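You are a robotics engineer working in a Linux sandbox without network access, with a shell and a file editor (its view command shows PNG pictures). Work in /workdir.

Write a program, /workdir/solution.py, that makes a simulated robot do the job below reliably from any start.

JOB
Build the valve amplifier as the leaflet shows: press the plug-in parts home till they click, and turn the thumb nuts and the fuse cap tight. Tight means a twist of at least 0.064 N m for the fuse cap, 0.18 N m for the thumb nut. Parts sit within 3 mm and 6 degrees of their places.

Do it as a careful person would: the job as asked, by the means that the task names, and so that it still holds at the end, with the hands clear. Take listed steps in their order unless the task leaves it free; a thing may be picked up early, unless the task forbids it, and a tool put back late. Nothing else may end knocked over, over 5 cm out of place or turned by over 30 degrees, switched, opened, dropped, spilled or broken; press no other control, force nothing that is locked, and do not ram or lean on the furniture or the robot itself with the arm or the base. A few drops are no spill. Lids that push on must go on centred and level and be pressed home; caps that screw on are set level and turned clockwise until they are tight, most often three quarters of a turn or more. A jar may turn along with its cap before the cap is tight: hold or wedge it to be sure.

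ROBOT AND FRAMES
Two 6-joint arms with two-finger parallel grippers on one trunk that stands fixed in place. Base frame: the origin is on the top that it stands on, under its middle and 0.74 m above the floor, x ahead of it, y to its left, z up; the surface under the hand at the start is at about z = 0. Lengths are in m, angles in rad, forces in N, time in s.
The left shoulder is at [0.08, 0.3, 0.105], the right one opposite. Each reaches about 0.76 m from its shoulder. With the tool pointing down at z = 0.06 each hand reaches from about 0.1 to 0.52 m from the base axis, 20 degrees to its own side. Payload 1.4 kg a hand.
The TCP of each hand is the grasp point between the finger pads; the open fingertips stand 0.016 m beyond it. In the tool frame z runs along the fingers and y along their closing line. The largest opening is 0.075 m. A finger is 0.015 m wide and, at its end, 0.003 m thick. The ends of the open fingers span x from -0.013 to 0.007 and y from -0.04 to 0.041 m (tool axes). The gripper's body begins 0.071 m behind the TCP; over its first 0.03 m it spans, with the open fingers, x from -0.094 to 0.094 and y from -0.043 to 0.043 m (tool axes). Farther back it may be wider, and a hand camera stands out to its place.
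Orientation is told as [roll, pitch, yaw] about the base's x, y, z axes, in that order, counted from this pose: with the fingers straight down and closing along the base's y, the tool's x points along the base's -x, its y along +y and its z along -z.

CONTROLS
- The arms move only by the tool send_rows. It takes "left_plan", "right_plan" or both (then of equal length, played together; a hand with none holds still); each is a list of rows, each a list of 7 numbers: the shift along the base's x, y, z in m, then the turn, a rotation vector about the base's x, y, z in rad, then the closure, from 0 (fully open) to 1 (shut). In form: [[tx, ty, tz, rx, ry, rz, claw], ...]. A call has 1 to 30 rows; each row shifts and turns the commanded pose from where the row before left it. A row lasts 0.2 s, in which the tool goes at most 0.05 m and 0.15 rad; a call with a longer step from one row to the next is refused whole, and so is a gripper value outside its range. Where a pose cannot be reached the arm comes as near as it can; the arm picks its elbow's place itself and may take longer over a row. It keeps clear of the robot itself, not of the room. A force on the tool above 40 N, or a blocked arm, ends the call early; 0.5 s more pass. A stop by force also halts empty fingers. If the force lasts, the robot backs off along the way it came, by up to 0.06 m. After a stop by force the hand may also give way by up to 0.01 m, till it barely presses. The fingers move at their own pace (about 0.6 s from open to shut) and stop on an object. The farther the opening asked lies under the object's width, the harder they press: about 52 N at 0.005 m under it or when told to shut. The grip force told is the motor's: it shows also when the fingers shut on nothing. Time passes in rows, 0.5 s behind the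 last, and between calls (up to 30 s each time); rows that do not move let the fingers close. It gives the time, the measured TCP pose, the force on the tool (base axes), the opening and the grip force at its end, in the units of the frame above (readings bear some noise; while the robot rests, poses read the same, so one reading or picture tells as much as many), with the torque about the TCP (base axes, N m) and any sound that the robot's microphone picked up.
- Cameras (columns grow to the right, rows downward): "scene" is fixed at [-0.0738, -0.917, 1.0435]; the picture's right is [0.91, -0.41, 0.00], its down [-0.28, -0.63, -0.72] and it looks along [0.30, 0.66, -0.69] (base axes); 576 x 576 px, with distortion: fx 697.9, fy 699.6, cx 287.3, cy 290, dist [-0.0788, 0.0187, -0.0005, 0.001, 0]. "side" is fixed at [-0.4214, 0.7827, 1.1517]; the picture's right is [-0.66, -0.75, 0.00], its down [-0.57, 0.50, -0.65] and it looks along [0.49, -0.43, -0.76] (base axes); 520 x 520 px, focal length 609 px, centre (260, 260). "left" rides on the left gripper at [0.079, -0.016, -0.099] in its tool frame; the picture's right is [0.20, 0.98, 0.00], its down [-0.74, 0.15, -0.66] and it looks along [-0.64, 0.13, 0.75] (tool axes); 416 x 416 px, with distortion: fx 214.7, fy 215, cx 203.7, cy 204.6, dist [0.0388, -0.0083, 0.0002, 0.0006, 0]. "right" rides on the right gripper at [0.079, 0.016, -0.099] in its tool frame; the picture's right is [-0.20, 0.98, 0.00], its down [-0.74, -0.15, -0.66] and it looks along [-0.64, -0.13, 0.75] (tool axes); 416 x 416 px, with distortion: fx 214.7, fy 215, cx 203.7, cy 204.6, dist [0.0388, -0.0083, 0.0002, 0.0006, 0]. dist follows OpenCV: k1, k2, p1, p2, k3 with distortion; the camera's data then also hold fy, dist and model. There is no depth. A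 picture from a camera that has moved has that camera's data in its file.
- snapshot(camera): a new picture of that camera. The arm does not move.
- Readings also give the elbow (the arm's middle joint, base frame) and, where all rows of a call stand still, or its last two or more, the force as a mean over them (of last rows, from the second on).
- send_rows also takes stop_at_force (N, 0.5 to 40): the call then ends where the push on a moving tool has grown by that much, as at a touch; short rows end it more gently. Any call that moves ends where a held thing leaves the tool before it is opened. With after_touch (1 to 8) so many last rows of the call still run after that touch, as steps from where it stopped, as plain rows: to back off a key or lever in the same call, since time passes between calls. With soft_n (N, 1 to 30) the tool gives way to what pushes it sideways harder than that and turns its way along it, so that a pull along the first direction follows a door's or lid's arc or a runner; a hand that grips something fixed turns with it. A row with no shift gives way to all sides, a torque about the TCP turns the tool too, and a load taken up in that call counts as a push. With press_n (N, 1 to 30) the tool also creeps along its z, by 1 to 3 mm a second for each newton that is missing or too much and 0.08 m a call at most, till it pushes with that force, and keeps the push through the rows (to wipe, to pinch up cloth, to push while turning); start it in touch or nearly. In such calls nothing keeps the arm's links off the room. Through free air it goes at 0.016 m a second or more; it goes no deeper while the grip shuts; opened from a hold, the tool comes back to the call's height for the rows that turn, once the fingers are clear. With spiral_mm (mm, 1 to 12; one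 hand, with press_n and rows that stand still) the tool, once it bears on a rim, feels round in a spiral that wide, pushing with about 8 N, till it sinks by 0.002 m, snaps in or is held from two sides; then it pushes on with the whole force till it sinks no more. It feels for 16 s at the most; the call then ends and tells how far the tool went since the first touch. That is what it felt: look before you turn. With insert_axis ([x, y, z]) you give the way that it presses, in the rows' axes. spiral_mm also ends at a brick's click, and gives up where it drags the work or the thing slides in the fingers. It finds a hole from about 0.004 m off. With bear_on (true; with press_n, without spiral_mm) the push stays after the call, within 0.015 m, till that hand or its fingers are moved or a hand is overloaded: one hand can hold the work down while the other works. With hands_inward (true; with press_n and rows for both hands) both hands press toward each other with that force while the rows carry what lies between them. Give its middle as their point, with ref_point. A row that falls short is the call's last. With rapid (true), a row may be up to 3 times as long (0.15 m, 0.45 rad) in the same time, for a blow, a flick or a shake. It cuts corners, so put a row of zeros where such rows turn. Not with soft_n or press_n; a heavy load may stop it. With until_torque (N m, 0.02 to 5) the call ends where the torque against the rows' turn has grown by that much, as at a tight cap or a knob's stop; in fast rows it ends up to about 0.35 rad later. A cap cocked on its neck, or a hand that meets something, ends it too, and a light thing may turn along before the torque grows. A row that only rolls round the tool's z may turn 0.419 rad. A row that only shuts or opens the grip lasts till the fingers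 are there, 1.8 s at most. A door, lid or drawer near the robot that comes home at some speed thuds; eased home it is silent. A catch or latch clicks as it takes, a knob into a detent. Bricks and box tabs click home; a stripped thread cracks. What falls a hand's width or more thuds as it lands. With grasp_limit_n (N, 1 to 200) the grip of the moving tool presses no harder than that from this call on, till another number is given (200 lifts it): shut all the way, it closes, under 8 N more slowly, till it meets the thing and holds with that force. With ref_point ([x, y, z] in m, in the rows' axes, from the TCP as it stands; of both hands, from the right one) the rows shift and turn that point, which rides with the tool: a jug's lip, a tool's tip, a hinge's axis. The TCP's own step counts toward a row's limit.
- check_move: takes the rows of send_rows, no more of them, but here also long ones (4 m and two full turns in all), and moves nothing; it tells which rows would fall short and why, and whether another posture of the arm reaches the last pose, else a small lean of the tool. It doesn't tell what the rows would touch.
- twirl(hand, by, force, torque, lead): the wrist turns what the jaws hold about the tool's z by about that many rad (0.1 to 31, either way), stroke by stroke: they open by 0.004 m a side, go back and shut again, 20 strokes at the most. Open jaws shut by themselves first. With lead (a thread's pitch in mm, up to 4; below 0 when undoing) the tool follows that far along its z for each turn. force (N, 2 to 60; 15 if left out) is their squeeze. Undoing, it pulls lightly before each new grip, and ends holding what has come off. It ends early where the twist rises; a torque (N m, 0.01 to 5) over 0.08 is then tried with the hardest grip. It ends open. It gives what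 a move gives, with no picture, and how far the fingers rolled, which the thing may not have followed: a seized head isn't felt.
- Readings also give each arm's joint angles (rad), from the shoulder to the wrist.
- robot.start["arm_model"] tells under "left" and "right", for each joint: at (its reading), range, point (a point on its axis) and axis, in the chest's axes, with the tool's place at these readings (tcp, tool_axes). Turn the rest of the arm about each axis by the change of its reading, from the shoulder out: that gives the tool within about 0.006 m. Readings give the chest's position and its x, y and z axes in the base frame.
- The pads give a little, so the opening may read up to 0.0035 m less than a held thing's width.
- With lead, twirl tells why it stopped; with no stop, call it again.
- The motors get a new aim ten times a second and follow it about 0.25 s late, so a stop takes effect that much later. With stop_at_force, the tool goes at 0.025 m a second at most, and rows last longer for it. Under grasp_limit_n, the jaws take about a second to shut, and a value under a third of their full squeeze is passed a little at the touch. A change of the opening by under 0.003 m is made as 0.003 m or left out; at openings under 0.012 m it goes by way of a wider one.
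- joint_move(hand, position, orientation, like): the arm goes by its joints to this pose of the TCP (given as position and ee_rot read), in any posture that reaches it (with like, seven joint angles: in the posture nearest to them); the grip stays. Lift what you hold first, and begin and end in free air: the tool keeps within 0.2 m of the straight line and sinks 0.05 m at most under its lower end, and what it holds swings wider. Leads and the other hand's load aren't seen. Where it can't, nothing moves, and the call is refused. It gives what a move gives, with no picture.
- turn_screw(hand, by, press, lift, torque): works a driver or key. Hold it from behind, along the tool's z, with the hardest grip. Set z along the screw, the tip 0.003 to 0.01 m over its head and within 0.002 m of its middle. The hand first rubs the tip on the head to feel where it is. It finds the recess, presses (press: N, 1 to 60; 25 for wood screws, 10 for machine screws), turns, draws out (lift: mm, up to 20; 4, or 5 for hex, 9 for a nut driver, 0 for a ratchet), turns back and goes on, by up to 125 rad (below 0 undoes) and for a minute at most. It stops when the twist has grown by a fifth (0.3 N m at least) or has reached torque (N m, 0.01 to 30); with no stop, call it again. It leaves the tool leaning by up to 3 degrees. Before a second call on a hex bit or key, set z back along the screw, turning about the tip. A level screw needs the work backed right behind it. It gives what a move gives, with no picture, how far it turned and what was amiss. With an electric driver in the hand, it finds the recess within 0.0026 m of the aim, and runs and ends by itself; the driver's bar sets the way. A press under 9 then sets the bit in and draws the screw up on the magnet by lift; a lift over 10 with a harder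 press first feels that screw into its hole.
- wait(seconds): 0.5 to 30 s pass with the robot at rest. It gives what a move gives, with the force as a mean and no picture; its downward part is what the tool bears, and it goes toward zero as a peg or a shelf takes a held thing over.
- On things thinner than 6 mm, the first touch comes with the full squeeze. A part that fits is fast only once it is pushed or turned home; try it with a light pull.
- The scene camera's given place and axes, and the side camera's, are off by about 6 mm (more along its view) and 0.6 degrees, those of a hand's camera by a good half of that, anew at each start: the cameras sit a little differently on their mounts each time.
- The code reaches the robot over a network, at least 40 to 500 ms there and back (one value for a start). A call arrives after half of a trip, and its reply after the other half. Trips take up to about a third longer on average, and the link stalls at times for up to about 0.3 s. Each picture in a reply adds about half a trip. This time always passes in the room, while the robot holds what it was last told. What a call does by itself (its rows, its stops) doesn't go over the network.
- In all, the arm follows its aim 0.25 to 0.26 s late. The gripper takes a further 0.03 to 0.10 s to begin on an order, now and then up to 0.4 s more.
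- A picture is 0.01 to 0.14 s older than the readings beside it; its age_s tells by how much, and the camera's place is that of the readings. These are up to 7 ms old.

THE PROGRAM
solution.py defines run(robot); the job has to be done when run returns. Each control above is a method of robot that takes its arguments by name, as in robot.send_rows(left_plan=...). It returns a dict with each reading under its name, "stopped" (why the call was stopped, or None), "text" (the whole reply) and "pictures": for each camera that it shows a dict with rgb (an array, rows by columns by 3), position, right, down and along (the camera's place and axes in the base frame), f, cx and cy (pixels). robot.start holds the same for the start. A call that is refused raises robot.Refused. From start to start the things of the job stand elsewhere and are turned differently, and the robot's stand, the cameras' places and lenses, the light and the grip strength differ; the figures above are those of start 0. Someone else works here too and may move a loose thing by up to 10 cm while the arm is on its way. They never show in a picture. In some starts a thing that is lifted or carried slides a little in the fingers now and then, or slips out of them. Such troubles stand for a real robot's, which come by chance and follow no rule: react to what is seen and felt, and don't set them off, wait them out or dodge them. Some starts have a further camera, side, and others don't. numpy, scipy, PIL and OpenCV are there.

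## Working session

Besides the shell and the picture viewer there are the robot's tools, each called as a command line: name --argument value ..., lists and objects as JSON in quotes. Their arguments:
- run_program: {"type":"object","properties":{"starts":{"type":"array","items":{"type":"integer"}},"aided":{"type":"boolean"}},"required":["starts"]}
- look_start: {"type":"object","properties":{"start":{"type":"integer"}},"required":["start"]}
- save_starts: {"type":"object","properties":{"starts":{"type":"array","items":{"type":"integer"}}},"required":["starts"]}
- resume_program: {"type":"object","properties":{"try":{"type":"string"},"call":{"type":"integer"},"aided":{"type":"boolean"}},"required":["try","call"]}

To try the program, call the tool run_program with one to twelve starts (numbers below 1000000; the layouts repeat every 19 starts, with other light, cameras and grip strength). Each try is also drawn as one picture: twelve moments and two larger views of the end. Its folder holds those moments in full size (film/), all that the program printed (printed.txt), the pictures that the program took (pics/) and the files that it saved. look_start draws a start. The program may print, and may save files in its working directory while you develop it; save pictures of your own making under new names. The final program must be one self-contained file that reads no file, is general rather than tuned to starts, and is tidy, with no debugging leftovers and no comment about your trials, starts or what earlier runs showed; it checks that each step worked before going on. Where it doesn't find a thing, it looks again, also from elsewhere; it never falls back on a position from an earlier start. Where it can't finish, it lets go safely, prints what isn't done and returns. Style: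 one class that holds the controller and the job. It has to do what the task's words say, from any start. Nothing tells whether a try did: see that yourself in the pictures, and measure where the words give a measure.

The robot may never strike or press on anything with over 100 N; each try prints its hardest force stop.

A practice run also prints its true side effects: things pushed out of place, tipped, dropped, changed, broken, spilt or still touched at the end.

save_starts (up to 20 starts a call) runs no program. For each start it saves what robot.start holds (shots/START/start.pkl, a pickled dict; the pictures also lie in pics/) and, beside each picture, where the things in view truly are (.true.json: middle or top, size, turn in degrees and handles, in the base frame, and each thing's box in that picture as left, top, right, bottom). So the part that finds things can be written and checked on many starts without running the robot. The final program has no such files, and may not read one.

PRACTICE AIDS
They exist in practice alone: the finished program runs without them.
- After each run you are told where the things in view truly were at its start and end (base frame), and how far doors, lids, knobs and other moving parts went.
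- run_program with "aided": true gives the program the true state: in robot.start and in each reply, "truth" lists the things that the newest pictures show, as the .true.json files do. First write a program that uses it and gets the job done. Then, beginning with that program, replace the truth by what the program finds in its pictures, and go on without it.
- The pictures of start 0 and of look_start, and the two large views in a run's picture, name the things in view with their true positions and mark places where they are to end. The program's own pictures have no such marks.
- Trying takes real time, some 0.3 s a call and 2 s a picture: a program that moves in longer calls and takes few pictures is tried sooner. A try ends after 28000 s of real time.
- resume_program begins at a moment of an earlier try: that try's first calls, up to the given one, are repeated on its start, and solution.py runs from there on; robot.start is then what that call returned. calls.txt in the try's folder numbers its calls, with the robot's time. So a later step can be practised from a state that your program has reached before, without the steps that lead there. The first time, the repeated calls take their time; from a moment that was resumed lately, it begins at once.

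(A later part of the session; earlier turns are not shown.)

```bash
cd /workdir; cat src/60_handle.py
```

```text
    # ------------------------------------------------------------ taking and passing on

    def rate_lines(self, hand, lines, width, skip=(), slack=False):
        """What speaks against each of these lines of tool poses: tight gaps and joints near their limits.

        A plan keeps a little in reserve; with slack, that is used up.
        """
        q = self.reach(hand, lines)
        room = joint_margin(q - self.arms[hand].model.zero).min(-1)
        rates, some = np.full(len(lines), np.inf), room > (0 if slack else .04)
        links = [part[:len(LINK_BALLS)] for part in self.other_balls(hand, self.parked)]
        gaps = self.gaps(hand, q[some], self.surroundings(skip), width, other=links, floor=-.006).min(-2)
        crowding = (np.maximum(1 - gaps / .008, 0) ** 2).sum(-1) / 3
        rates[some] = np.where(gaps.min(-1) > -.003 * slack, crowding + 2 * np.maximum(1 - room[some] / .25, 0) ** 2, np.inf)
        return rates

    def plan_pick(self, hand, item, grasps, costs, slack=False):
        """The best way to take a thing from where it is, unlike those that failed: its cost, the grasp and the opening."""
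        best, lift = Record(hand=hand, cost=np.inf), LIFT / (1 + slack)
        for T in (miss.T for miss in self.misses if miss.hand == hand):
            costs = costs + 4 * np.exp(-(((item.T @ grasps - T) / [.8, .8, .8, .04]) ** 2).sum((1, 2)))
        for spare, cost in ((.022, 0), (.014, .3), (.008, .9), (.042, 1.)):
            width = min(PARTS[item.kind].width + spare, OPEN)
            back = clear_of_mat(item.T @ grasps, width, item.floor + min(1.5 * MM, item.shape.half[0] / 5))
            held = grasps @ shifts(-Z, back)
            rates = costs + cost + (np.maximum(back - .007, 0) / .005) ** 2
            skew = abs(held[:, 2, 1])
            fair = np.nonzero((back < .0135) & (width * np.sqrt(1 - skew ** 2) > PARTS[item.kind].width + .034 * skew + .002))[0]
            for some in np.array_split(fair[np.argsort(rates[fair])], len(fair) // 200 + 1):
                some = some[rates[some] < best.cost]
                if len(some):
                    tools = (item.T @ held[some])[:, None]
                    lines = np.concatenate([tools @ shifts(-Z, (0, .015, .045)), shift(z=lift) @ tools], 1)
                    totals = rates[some] + self.rate_lines(hand, lines, width, [item], slack)
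                    if totals.min() < best.cost:
                        best = Record(hand=hand, cost=totals.min(), held=held[some[totals.argmin()]], width=width, lift=lift)
        return best

    def rate_place(self, hand, kind, tools, slack=False):
        """What speaks against fitting a part with these poses of the tool, which are given for the part at height zero."""
        spec = PARTS[kind]
        heights = np.linspace(spec.seat, max(spec.over + .014, spec.seat + clearing(kind)), 5)
        lines = shifts(Z, heights) @ tools[..., None, :, :]
        return self.rate_lines(hand, lines.reshape(-1, 5, 4, 4), spec.width + .012, slack=slack).reshape(tools.shape[:-2])

    def plan_route(self, item, fits):
        """The best way to take a part such that it gets to its place; fits tells what each top grasp costs there."""
        plans = [Record(cost=np.inf)]
        for hand in HANDS:
            if item.T[2, 2] > .7:
                plans.append(self.plan_pick(hand, item, *all_round(item.kind, top_grasps(item.kind)[0], fits[hand])))
            elif lies(item) and PARTS[item.kind].inset:
                grasps, costs = foot_grasps(hand, item.kind)
                plans.append(self.plan_pick(hand, item, grasps, (costs + fits[OTHER[hand]]).min(1)))
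        return min(plans, key=lambda plan: plan.cost)

    def close_on(self, hand, item):
        """Shuts the fingers on a part, which centres it between them and turns it square to them."""
        arm, spec = self.arms[hand], PARTS[item.kind]
        self.set_fingers(hand, 0, grasp_limit_n=200)
        if abs(arm.width - spec.width) > .004:
            raise RuntimeError(f"the {hand} hand missed the {item.kind}")
        grip, flat = inverse(self.tool(hand)) @ item.T, np.array([1, 0, 1])
        pinched = -grip[:3, 3] @ grip[:3, 2]
        grip = along(grip[:3, 2] * flat, apply(grip, pinched * Z) * flat, grip[:3, 0] * (flat if item.kind == "guard" else 1))
        arm.load, arm.grip, arm.taken = item, *[grip @ shift(z=-pinched)] * 2

    def close_in(self, hand, T):
        """Takes the open fingers slowly round a part."""
        done = self.glide(hand, T @ shift(z=-.003), rest=1, stop_at_force=25)
        if done:
            self.settle(hand, T)
        if not done or np.linalg.norm((self.tool(hand) - T)[:3, 3]) > .006:
            raise RuntimeError(f"something is in the way of the {hand} hand")

    def locate(self, item, view):
        """Measures in a close view where a part is; tells whether it is still there."""
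        others, doubt, before = self.about(item), .004, centre(item)
        if item.kind == "fuse" and not lies(item):
            rack = next(other for other in others if other.kind == "rack")
            fit = fit_edges(rack, [view], self.about(rack), item.T, [0, 0, .02, .004, .004, .001], (8, 5, 3, 2))
            self.note("rack", item.kind, fit)
            if fit.share < .4:
                return False
            rack.T, item.T, doubt = fit.T, fit.T @ FUSE_IN_RACK, .0005
        elif item.kind != "guard":
            match = refine(item, [view], others)
            self.note("locate", item.kind, (round(match.density, 2), round(match.seen, 2)))
            if match.density < .4:
                return False
        fit = fit_edges(item, [view], others, pose(None, centre(item)),
                        [0, 0, .1 * (lies(item) or item.kind == "guard"), doubt, doubt, .0005], (8, 5, 3, 2))
        self.note("pick fit", item.kind, fit)
        item.T = fit.T
        # One view leaves the distance open: share what it has found between the part's place and the arm's height.
        ray = unit(centre(item) - view.T[:3, 3])
        weights = ray / np.array([.004, .004, .0015]) ** 2
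        item.T = pose(None, ray * np.clip((before - centre(item)) @ weights / (ray @ weights), -.006, .006)) @ item.T
        return item.kind != "guard" or fit.share > .4

    def pick_up(self, item, plan):
        """Takes a part as planned, unless it turns out to stand the other way up; tells whether it did."""
        hand, arm = plan.hand, self.arms[plan.hand]
        arm.claw = 1 - plan.width / OPEN
        self.misses.append(Record(hand=hand, T=item.T @ plan.held))
        view = self.look_from(hand, self.reach(hand, item.T @ plan.held @ shift(z=-.045)), .012)
        if not self.locate(item, view):
            raise RuntimeError(f"the {item.kind} is not where it was")
        if item.kind in SHORT and not lies(item) and on_its_head(item, view, self.about(item)) != (item.T[2, 2] < 0):
            self.note("other way up", item.kind, item.T[2, 2])
            item.T = turned_round(item).T
            self.misses.pop()
            return False
        self.close_in(hand, item.T @ plan.held)
        if item.kind == "fuse" and lies(item):
            self.touch_ground(hand)
        self.close_on(hand, item)
        self.misses.pop()
        self.glide(hand, shift(z=plan.lift) @ self.tool(hand), rest=2)
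        self.check_load(hand, self.look(hand))
        return True

    def touch_ground(self, hand):
        """Lets the fingertips down till they rest on what a thin part lies on."""
        T = self.tool(hand)
        self.lower(hand, shift(z=-T[2, 3]) @ T, T[2, 3] - .006)
        self.drive(hand, [self.posture(hand)], pace=.3)

    def holds(self, hand):
        arm = self.arms[hand]
        return arm.load is not None and abs(arm.width - PARTS[arm.load.kind].width) < .004

    def check_load(self, hand, view):
        """Measures how the part sits in the fingers, and objects if it has slid or swung in them. Glass shows too faintly."""
        arm, tool = self.arms[hand], self.tool(hand)
        item, pads = arm.load, tool @ shift(z=.008)
        if not self.holds(hand):
            raise RuntimeError(f"the {item.kind} slipped out of the {hand} hand")
        if PARTS[item.kind].glass:
            return

        def fit_from(motion, swing, slide):
            start = thing(item.kind, pads @ motion @ shift(z=-.008) @ arm.taken)
            return fit_edges(start, [view], self.about(item), pads, [.01, swing, .01, slide, .0007, slide], (8, 5, 3, 2))

        fit, slid = fit_from(np.eye(4), .02, .0012), False
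        self.note("in hand", item.kind, fit)
        if fit.share < .3:
            fits = [fit_from(motion @ turn(Y, angle * DEG), .1, .003) for angle in range(-60, 61, 15)
                    for motion in shifts(unit(-tool[2, :3] * [1, 0, 1]), (0, .008, .016))]
            best = max(fits, key=lambda other: other.share * min(other.count, 60))
            gains = [match_colours(thing(item.kind, either.T), [view], self.about(item)).gain for either in (fit, best)]
            if best.share > fit.share + .25 and gains[1] > 1.15 * gains[0] + 120:
                fit, slid = best, True
        item.T, arm.grip = fit.T, inverse(tool) @ fit.T
        if slid:
            raise RuntimeError(f"the {item.kind} has slid in the {hand} hand")

    def plan_meeting(self, giver, grasps, costs):
        """The giver's posture and the taker's grasp for passing a part on in the air, rather over the mat than the work."""
        taker, arm = OTHER[giver], self.arms[giver]
        width, links = PARTS[arm.load.kind].width, len(LINK_BALLS)
        grasps, costs = meeting_grasps(giver, arm.grip, arm.load.kind, grasps, costs)
        some = np.nonzero(np.isfinite(costs))[0]
        q = self.random.uniform(LOWER + .25, UPPER - .25, (60000, 6))
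        q[:, 0] = -SIDE[giver] * self.random.uniform(.2, 1.6, len(q))
        tools = link_frames(self.root(giver), q)[:, 6]
        x, y, z = tools[:, :3, 3].T
        good = (x > .1) & (x < .48) & (abs(y) < .2) & (z > .1) & (z < .33)
        q, tools = q[good], tools[good]
        poses = tools[:, None] @ arm.grip @ grasps[some]
        room = np.minimum(*[joint_margin(self.reach(taker, poses @ shift(z=-back))) for back in (0, .045)])
        room = np.minimum(room, joint_margin(self.reach(giver, tools @ shift(z=-.04)))[:, None])
        far = np.linalg.norm((q - self.posture(giver)) * LEVERS, axis=1)
        aside = gap_to_solids(tools[:, :3, 3] * [1, 1, 0] + .03 * Z, 0, solids_of([self.chassis]), .08)
        rates = costs[some] + (far + 3 * tools[:, 2, 3] - 10 * aside)[:, None] - 2 * np.minimum(room, .35)
        rates[room < .15] = np.inf
        solids, load = self.surroundings(), self.load_balls(arm.load, arm.grip)
        for index in np.argsort(rates, axis=None)[:400]:
            i, k = np.unravel_index(index, rates.shape)
            if np.isinf(rates[i, k]):
                break
            give = self.reach(giver, tools[i] @ shifts(-Z, (0, .04)))
            take = self.reach(taker, poses[i, k] @ shifts(-Z, (0, .045)))
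            if self.clearance(giver, give, solids, width, load).min() > .025 < self.clearance(taker, take, solids).min():
                (a, r), (b, s) = self.balls(giver, give[0]), self.balls(taker, take[0])
                apart = cdist(a, b) - r[:, None] - s
                if min(apart[:links].min(), apart[:, :links].min()) > .035:
                    return q[i], grasps[some[k]]
        raise RuntimeError(f"the hands cannot meet to pass on the {arm.load.kind}")

    def hand_over(self, giver, grasps, costs):
        taker, item = OTHER[giver], self.arms[giver].load
        posture, held = self.plan_meeting(giver, grasps, costs)
        self.park(taker)
        self.travel(giver, posture, rest=1)
        self.check_load(giver, self.look(giver))
        way = self.reach(taker, item.T @ held @ shifts(-Z, (0, .02, .045)))
        for spare in (.04, .034, .028, .022):
            width = min(PARTS[item.kind].width + spare, OPEN)
            if self.clearance(taker, way, self.surroundings(), width, other=self.balls(giver)).min() > .004:
                break
        self.note("spare", item.kind, spare)
        self.arms[taker].claw = 1 - width / OPEN
        self.travel(taker, way[-1], rest=2)
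        self.close_in(taker, item.T @ held)
        self.close_on(taker, item)
        self.let_go(giver, self.tool(giver) @ shift(z=-.04))
        self.check_load(taker, self.look(taker))

    def let_go(self, hand, away, spare=.014):
        arm = self.arms[hand]
        arm.load = None
        self.set_fingers(hand, min(arm.width + spare, OPEN))
        self.glide(hand, away)

    def plan_spot(self, hand, tilt, fits):
        """The tool's pose that sets the held part down, tipped by tilt, on a free spot of the mat, or None.

        With fits, it is a spot from which the part gets on best.
        """
        arm = self.arms[hand]
        kind = arm.load.kind
        width, balls, solids = PARTS[kind].width + .014, balls_of(arm.load), self.surroundings()
        holds = tipped(kind, tilt) @ spins(kind) @ inverse(arm.grip)
        holds = holds[(holds[:, 2, 2] < -.5) & (abs(holds[:, 2, 1]) < .4)]
        if not len(holds):
            return None
        sunk = clear_of_mat(holds, width)
        holds = shifts(Z, sunk) @ holds
        spots = self.mat_grid(.02, 0, .08).reshape(-1, 3)
        apart = cdist(spots, [ROOT[hand], ROOT[OTHER[hand]], .1 * Z])
        spots = spots[(spots[:, 0] < .45) & (apart[:, 0] < .55) & (apart.min(1) > .2)]
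        spots = np.array([planar(x, y, self.random.uniform(0, 2 * np.pi)) for x, y, _ in spots])
        poses = spots @ tipped(kind, 0)
        centres = balls[:, :3] @ poses[:, :3, :3].transpose(0, 2, 1) + poses[:, None, :3, 3]
        rim = (np.diff(TABLE, axis=0) / 2 - abs(centres[..., :2] - self.room.T[:2, 3] - TABLE.mean(0))).min(2)
        room = np.minimum(gap_to_solids(centres, balls[:, 3], solids, .06), rim - .03).min(1)
        best = Record(cost=np.inf, T=None)
        for count, k in enumerate(np.argsort(self.random.random(len(poses)) * .06 - room)[:300]):
            if best.cost < 1.5 + count / 40:
                break
            if room[k] > .012:
                tools = (spots[k] @ holds)[:, None]
                lines = np.concatenate([shifts(Z, (0, .015, .04)) @ tools, tools @ shift(z=-.04)], 1)
                rates = self.rate_lines(hand, lines, width) + ((sunk - sunk.min()) / (1.5 * MM)) ** 2
                if rates.min() < best.cost:
                    cost = rates.min() + 20 * (.06 - room[k]) + (self.plan_route(thing(kind, poses[k]), fits).cost if fits else 0)
                    if cost < best.cost:
                        best = Record(cost=cost, T=tools[rates.argmin(), 0])
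        self.note("spot", kind, (round(best.cost, 1), count, round(tilt / DEG)))
        return best.T

    def set_down(self, hand, fits=None):
        """Puts the held part on the mat as it rests best; where the grasp does not allow that, tipped as little as can be."""
        item = self.arms[hand].load
        self.park(OTHER[hand])
        tilts = np.array([0, 20, -20, 35, -35, 48, -48] + [90, -90, 180, 150, -150] * (item.kind != "guard")) * DEG
        options = itertools.product(tilts, (fits, None) if fits else (None,))
        T = next((T for option in options for T in [self.plan_spot(hand, *option)] if T is not None), None)
        if T is None:
            raise RuntimeError(f"no room on the mat for the {item.kind}")
        self.travel(hand, self.reach(hand, shift(z=.04) @ T))
        if self.glide(hand, T, pace=.2, rest=1, stop_at_force=20):
            self.settle(hand, T, tries=1)
        if self.tool(hand)[2, 3] > T[2, 3] + .022:
            raise RuntimeError(f"the {item.kind} does not get down to the mat")
        rest = at_rest(item)
        self.let_go(hand, self.tool(hand) @ shift(z=-.04))
        item.T, item.floor = rest, 0.

    def relay(self, item, fits):
        """Moves a part to a spot from which it gets to its place; a short one that has fallen over is stood up on the way."""
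        for slack in (False, True):
            self.parked = {hand: (ASIDE if slack and self.is_clear(hand, [ASIDE[hand]], .03) else PARKED)[hand] for hand in HANDS}
            plan = min((self.plan_pick(hand, item, *any_grasps(item), slack) for hand in HANDS), key=lambda plan: plan.cost)
            self.note("relay", item.kind, (plan.hand, round(plan.cost, 1)))
            if plan.cost < (np.inf if slack else 4):
                fallen = item.T[2, 2] < .7 and not PARTS[item.kind].inset
                if not self.pick_up(item, plan):
                    return None
                if fallen:
                    self.hand_over(plan.hand, *top_grasps(item.kind))
                    item.stood_up = True
                return self.set_down(OTHER[plan.hand] if fallen else plan.hand, fits)
        raise RuntimeError(f"no hand gets hold of the {item.kind}")

    def fetch(self, kind, place):
        """Gets a part into a hand that can fit it, and gives that hand."""
        grasps, costs = top_grasps(kind)
        for arm in self.arms.values():
            arm.trim = np.eye(4)
        for slack in (False, True):
            fits = {hand: costs + self.rate_place(hand, kind, place @ spins(kind)[:, None] @ grasps, slack).min(0) for hand in HANDS}
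            least = min(fit.min() for fit in fits.values())
            if np.isfinite(least):
                break
        else:
            raise RuntimeError(f"no hand has room at the {kind}'s place")
        self.note("fits", kind, {hand: (int(fit.argmin()), round(fit.min(), 1)) for hand, fit in fits.items()})
        for moves in range(10):
            self.parked = PARKED
            if not self.loose(kind):
                self.survey()
            if not self.loose(kind):
                raise RuntimeError(f"no {kind} is to be seen")
            plan, item = min(((self.plan_route(item, fits), item) for item in self.loose(kind)), key=lambda pair: pair[0].cost)
            self.in_work = item
            self.note("route", kind, (getattr(plan, "hand", None), round(plan.cost, 1)))
            unsure = lies(item) and PARTS[kind].inset and not item.known_end
            if unsure and self.inspect(item):
                continue
            passing = lies(item)
            if unsure or plan.cost > least + 3 + moves:
                self.relay(item, fits)
            elif self.pick_up(item, plan):
                if passing:
                    self.hand_over(plan.hand, grasps, fits[OTHER[plan.hand]])
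                return OTHER[plan.hand] if passing else plan.hand
        raise RuntimeError(f"the {kind} does not get into a fitting grasp")
```

```bash
cd /workdir; cat src/70_fit.py src/80_job.py
```

```text
    # ------------------------------------------------------------ fitting

    def sight(self, hand):
        """Looks, and trims the arm's place so that the chassis is where the camera sees it."""
        view, arm = self.look(hand), self.arms[hand]
        fit = fit_edges(self.chassis, [view], self.about(self.chassis), view.T, [.005] * 3 + [.0012] * 3, (5, 3, 2, 2))
        self.note("sight", hand, fit)
        if fit.share > .45:
            correction = self.chassis.T @ inverse(fit.T)
            arm.trim, view.T = correction @ arm.trim, correction @ view.T
            self.read(self.reply)
        return view

    def aim_at(self, hand, seat):
        """The tool's pose, nearest to its present one, that puts the held part at this pose."""
        arm = self.arms[hand]
        side = arm.load.T[:3, 0]
        if arm.load.kind == "guard":
            side = seat[:3, 0] * np.sign(seat[:3, 0] @ side)
        return along(seat[:3, 2], seat[:3, 3], side) @ inverse(arm.grip)

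    def height(self, hand):
        """The height of the held part's foot, or of the empty hand's TCP."""
        return (self.arms[hand].load.T if self.arms[hand].load else self.tool(hand))[2, 3]

    def bring(self, hand, place, whim):
        """Takes the held part to hover over its place, turned so that the hand has room all the way down; whim varies that turn."""
        arm = self.arms[hand]
        kind = arm.load.kind
        tools = place @ spins(kind, 90) @ inverse(arm.grip)
        rates, tools = self.rate_place(hand, kind, tools, slack=True), shift(z=PARTS[kind].over + .014) @ tools
        rates += .1 * abs(np.nan_to_num(self.reach(hand, tools)[:, 5])) + whim * self.random.random(len(rates))
        self.note("bring", kind, round(rates.min(), 1))
        if np.isinf(rates.min()):
            raise RuntimeError(f"the {hand} hand has no room at the {kind}'s place")
        self.park(OTHER[hand])
        self.travel(hand, self.reach(hand, tools[rates.argmin()]), rest=2)
        for hover in (.008, .004):
            self.check_load(hand, self.sight(hand))
            T = self.aim_at(hand, shift(z=PARTS[kind].over + hover) @ place)
            self.glide(hand, T, pace=.4, rest=1)
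        self.settle(hand, T, arm.grip[2, 3], .5 * MM)

    def lower(self, hand, T, floor):
        """Lets the held part down till it bears on something or its foot is at floor, and gives its height.

        T is the tool's pose with the foot at height zero.
        """
        goal = self.height(hand)
        while goal > floor and self.height(hand) < goal + 2.3 * MM:
            goal -= 2 * MM
            if not self.drive(hand, [self.reach_or_fail(hand, shift(z=goal) @ T)], pace=.15, rest=1, touch=True):
                break
        return self.height(hand)

    def rub(self, hand, place, ahead, sweep):
        """Slides the held part to and fro on what it bears on, lane by lane; tells whether it got lower."""
        arm, T, level = self.arms[hand], self.aim_at(hand, place), self.height(hand)
        across, pulls, give = np.cross(Z, ahead), [2., 2.], 1.6 * MM
        for count, lane in enumerate((0, .2, -.2, -.4, 0, .4, .6, .2, -.3, -.6, -.8, -.4, .4, .8, 1, -1)):
            spot = sweep * ((-1) ** count * (1 + count / 24) * ahead + lane * across)
            way = unit(spot - (arm.load.T - place)[:3, 3] * [1, 1, 0])
            self.bear(hand, pose(None, spot + level * Z) @ T, pulls[count % 2] * way - 10 * Z, pace=.2)
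            end = (arm.load.T - place)[:3, 3]
            self.slid(count, pulls[count % 2], end @ ahead, end @ across, end[2] - level)
            pulls[count % 2] = np.clip(pulls[count % 2] + 300 * (spot - end) @ way, 0, 8)
            if end[2] < level - give and not self.clicked:
                if self.slide_down(hand, place) < level - 2.5 * MM or self.is_down(hand):
                    return True
                give = level - end[2] + .6 * MM       # it was the arm that gave
            if self.clicked:
                return True
        return False

    def is_down(self, hand):
        return self.clicked or self.height(hand) < PARTS[self.arms[hand].load.kind].rest + .003

    def slide_down(self, hand, place):
        """Takes a part that has entered its place down till it bears on something, and gives its height."""
        T, spec = self.aim_at(hand, place), PARTS[self.arms[hand].load.kind]
        if spec.rest + .009 < self.height(hand) and spec.over == spec.entry:
            self.glide(hand, shift(z=spec.rest + .006) @ T, rest=1, stop_at_force=25)
        return self.lower(hand, T, spec.rest - .009)

    def feel_in(self, hand, place, attempt):
        """Sets the held part down beside the mouth of its place and works it in; tells whether it got down."""
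        T, spec = self.aim_at(hand, place), PARTS[self.arms[hand].load.kind]
        ahead = unit(T[:3, 0] * [1, 1, 0])
        beside, deep = pose(None, -spec.sweep * ahead) @ T, spec.entry - (.009 if spec.glass else .0035)
        self.glide(hand, shift(z=(spec.over if spec.glass else spec.entry) + .003) @ beside, pace=.3, rest=1)
        entered = self.lower(hand, beside, deep - .003) < deep
        self.trace(hand, "set down", place)
        if entered:
            self.slide_down(hand, place)
        for count, way in enumerate((ahead, np.cross(Z, ahead), -np.cross(Z, ahead), -ahead)):
            if ((entered and not attempt) or count or self.clicked) and self.is_down(hand):
                return True
            if not self.rub(hand, place, way, spec.sweep * (1 + attempt / 4)):
                return False
            self.trace(hand, "lower", place)
        return self.is_down(hand)

    def press(self, hand, T, forces, tip):
        """Bears down ever harder with the point tip beyond the TCP, till something clicks; T is the tool's pose at no height."""
        for force in forces:
            if not self.clicked and self.arms[hand].force[2] < 32:
                self.bear(hand, shift(z=self.tool(hand)[2, 3] - T[2, 3]) @ T, -force * Z, tip)
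                self.trace(hand, "press %d" % force, T)
        return self.clicked

    def release(self, hand, place):
        """Eases off, lets the part go where it is, and lifts the hand clear of it."""
        item = self.arms[hand].load
        self.drive(hand, [self.posture(hand)], pace=.3)
        item.T, item.fitted = along(Z, place[:3, 3] + PARTS[item.kind].seat * Z, item.T[:3, 0]), True
        self.let_go(hand, shift(z=clearing(item.kind)) @ self.tool(hand), .012)

    def withdraw(self, hand):
        """Eases off and lifts the held part out of its place."""
        self.drive(hand, [self.posture(hand)], pace=.3)
        rise = PARTS[self.arms[hand].load.kind].over + .012 - self.height(hand)
        self.glide(hand, shift(z=max(rise, .006)) @ self.tool(hand), pace=.3, rest=1)

    def insert(self, hand, place):
        """Puts the held part into its place, presses it home if it is a plug-in part, and lets it go."""
        arm = self.arms[hand]
        item, spec = arm.load, PARTS[arm.load.kind]
        for attempt in range(4):
            self.bring(hand, place, .3 * attempt)
            self.clicked = False
            down = self.feel_in(hand, place, attempt)
            self.trace(hand, "felt %s" % down, place)
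            if spec.fix == "press" and (down or spec.glass):
                self.press(hand, self.aim_at(hand, place), (12, 18, 23, 28, 32, 36), inverse(self.tool(hand)) @ item.T[:, 3])
            if self.clicked or (down and not spec.glass):
                return self.release(hand, place)
            self.withdraw(hand)
        raise RuntimeError(f"the {item.kind} does not go into its place")

    def push_home(self, item, place):
        """Presses with both fingertips on the top of a part that has not clicked yet."""
        spec, top = PARTS[item.kind], 2 * item.shape.middle[2]
        leans = np.array([0, -8, -15, 8, 16]) * DEG
        tools = (place @ turns()[:, None] @ np.array([grasp(spec.seat + top, lean, .016) for lean in leans])).reshape(-1, 4, 4)
        width = .5 * spec.width
        rates = [self.rate_lines(hand, shifts(Z, (-.004, .02)) @ tools[:, None], width, [item]) + np.tile(4 * abs(leans), 24) for hand in HANDS]
        if np.isinf(np.min(rates)):
            raise RuntimeError(f"no hand has room to press the {item.kind}")
        side, k = np.unravel_index(np.argmin(rates), np.shape(rates))
        hand, T = HANDS[side], tools[k]
        self.park(OTHER[hand])
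        self.set_fingers(hand, width)
        self.travel(hand, self.reach(hand, shift(z=.02) @ T), rest=2)
        self.sight(hand)
        self.glide(hand, shift(z=.008) @ T, rest=1)
        self.settle(hand, shift(z=.008) @ T, .016)
        self.lower(hand, shift(z=-T[2, 3]) @ T, T[2, 3] - .012)
        self.press(hand, T, (15, 21, 27, 32, 36, 40), [0, 0, .016, 1])
        self.drive(hand, [self.posture(hand)], pace=.3)
        self.glide(hand, shift(z=.02) @ T)
        if not self.clicked:
            raise RuntimeError(f"the {item.kind} does not click home")

    def plan_strokes(self, item, place):
        """The hand and its poses on the longest clear stroke clockwise round a nut or cap at height zero."""
        spec, best = PARTS[item.kind], Record(cost=np.inf)
        grasps, costs = top_grasps(item.kind)
        for hand, (held, cost) in itertools.product(HANDS, zip(grasps, costs)):
            tools = place @ turns(72)[::-1] @ held
            rates = self.rate_lines(hand, shifts(Z, (spec.seat, spec.seat + .008)) @ tools[:, None], spec.width + .012, [item])
            roll = self.reach(hand, shift(z=spec.seat) @ tools)[:, 5]
            good = (rates < 2) & (abs(np.roll(roll, -1) - roll) < .5)
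            for first in np.nonzero(good & ~np.roll(good, 1))[0]:
                some = (first + np.arange(np.argmin(np.roll(good, -first)))) % 72
                total = 60 / len(some) + cost / 2 + rates[some].mean()
                if total < best.cost:
                    best = Record(cost=total, hand=hand, tools=tools[some], lean=held)
        if np.isinf(best.cost):
            raise RuntimeError(f"no hand has room to turn the {item.kind}")
        return best

    def twist(self, hand, tools, thread, pace):
        """Turns the hand through these poses; tells whether it met the twist asked for, which may show as slipping fingers."""
        for some in np.array_split(tools, len(tools) // 25 + 1):
            done = self.drive(hand, self.reach(hand, some), pace=pace, touch=True, until_torque=thread.torque)
            if not done or self.arms[hand].torque[2] > thread.torque + .05:
                return True
        return False

    def tighten(self, item, place):
        """Turns a nut or cap clockwise, stroke by stroke, till it has twice withstood more than the twist asked for."""
        spec, plan = PARTS[item.kind], self.plan_strokes(item, place)
        hand, arm, thread = plan.hand, self.arms[plan.hand], THREADS[item.kind]
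        self.note("strokes", hand, (5 * len(plan.tools), tw(plan.lean)))
        self.park(OTHER[hand])
        arm.claw = 1 - (spec.width + .012) / OPEN
        self.travel(hand, self.reach(hand, self.leant(hand, shift(z=spec.rest + .022) @ plan.tools[0])), rest=2)
        self.sight(hand)
        self.close_in(hand, shift(z=spec.rest) @ plan.tools[0])
        turned, stops = 0., 0
        while True:
            tools = shift(z=max(spec.rest - turned / (2 * np.pi) * thread.pitch, spec.seat)) @ plan.tools
            self.set_fingers(hand, 0, grasp_limit_n=thread.squeeze)
            if abs(arm.width - spec.width) > .003:
                raise RuntimeError(f"the {hand} hand misses the {item.kind} that it is to turn")
            met = self.twist(hand, tools[1:11] if stops else tools[1:], thread, .5 if stops else 1)
            steps = int(np.argmax(tools[:, :3, 0] @ self.tool(hand)[:3, 0]))
            self.stroke(hand, item, not met, steps * 5, tools[steps])
            if abs(arm.width - spec.width) > .003:
                raise RuntimeError(f"the {hand} hand slipped off the {item.kind}")
            turned, stops = turned + steps * 5 * DEG, (stops + 1) * met
            self.drive(hand, [self.reach(hand, tools[steps])], pace=.5)
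            self.set_fingers(hand, spec.width + .012)
            if stops == 2 or turned > 2 * np.pi * ((spec.rest - spec.seat) / thread.pitch + 4):
                break
            self.drive(hand, self.reach(hand, tools[steps::-1]), rest=1)
            self.settle(hand, tools[0], tries=1)
        self.glide(hand, self.leant(hand, shift(z=spec.rest + .022) @ plan.tools[steps]))
        if stops < 2:
            raise RuntimeError(f"the {item.kind} does not get tight")
    # ------------------------------------------------------------ the job

    def do_step(self, kind, number):
        """Fits one part; where an earlier attempt has got it into its place, only makes it fast."""
        place = self.chassis.T @ shift(*PARTS[kind].places[number])
        item = self.fitted.get((kind, number))
        if item is None:
            hand = self.fetch(kind, place)
            item = self.arms[hand].load
            self.insert(hand, place)
            self.fitted[kind, number] = item
        if PARTS[kind].fix == "screw":
            self.tighten(item, place)
        elif PARTS[kind].fix == "press" and not self.clicked:
            self.push_home(item, place)

    def free_hands(self):
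        """Brings both arms back from whatever they were at: empty fingers draw back, and a held part is set down."""
        self.reply = self.read(self.robot.wait(seconds=1))
        for hand, arm in self.arms.items():
            if not self.holds(hand):
                arm.load = None
                if arm.claw == 1:
                    self.set_fingers(hand, min(arm.width + .014, OPEN))
                back = self.reach(hand, self.tool(hand) @ shifts(-Z, (.015, .03)))
                if not self.is_clear(hand, [self.posture(hand)], .02) and joint_margin(back).min() > 0:
                    self.drive(hand, back, pace=.5)
        for hand, arm in self.arms.items():
            if arm.load:
                self.set_down(hand)

    def recover(self):
        """Frees the hands, and looks for the part that they were at."""
        self.free_hands()
        if self.in_work is not None and not self.in_work.fitted:
            self.search(self.in_work)
        self.in_work = None

    def persist(self, action, *arguments, attempts=10):
        """Tries something again and again, with a recovery after each failure."""
        for attempt in range(attempts):
            try:
                if attempt:
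                    self.recover()
                return action(*arguments)
            except Exception as trouble:
                self.note("TROUBLE", "", trouble)
                print(f"Trouble: {trouble}.")
        raise RuntimeError("too many failures")

    def run(self):
        steps = list(STEPS)
        try:
            for action in (self.find_chassis, self.calibrate, self.survey):
                self.persist(action)
            while steps:
                self.persist(self.do_step, *steps[0])
                steps.pop(0)
        except RuntimeError:
            print("Not done:", ", ".join(f"{kind} {number + 1}" for kind, number in steps))
        for action, arguments in ((self.free_hands, ()), (self.park, ("left",)), (self.park, ("right",))):
            try:
                action(*arguments)
            except Exception as trouble:
                print(f"Trouble: {trouble}.")


def run(robot):
    Builder(robot).run()
```

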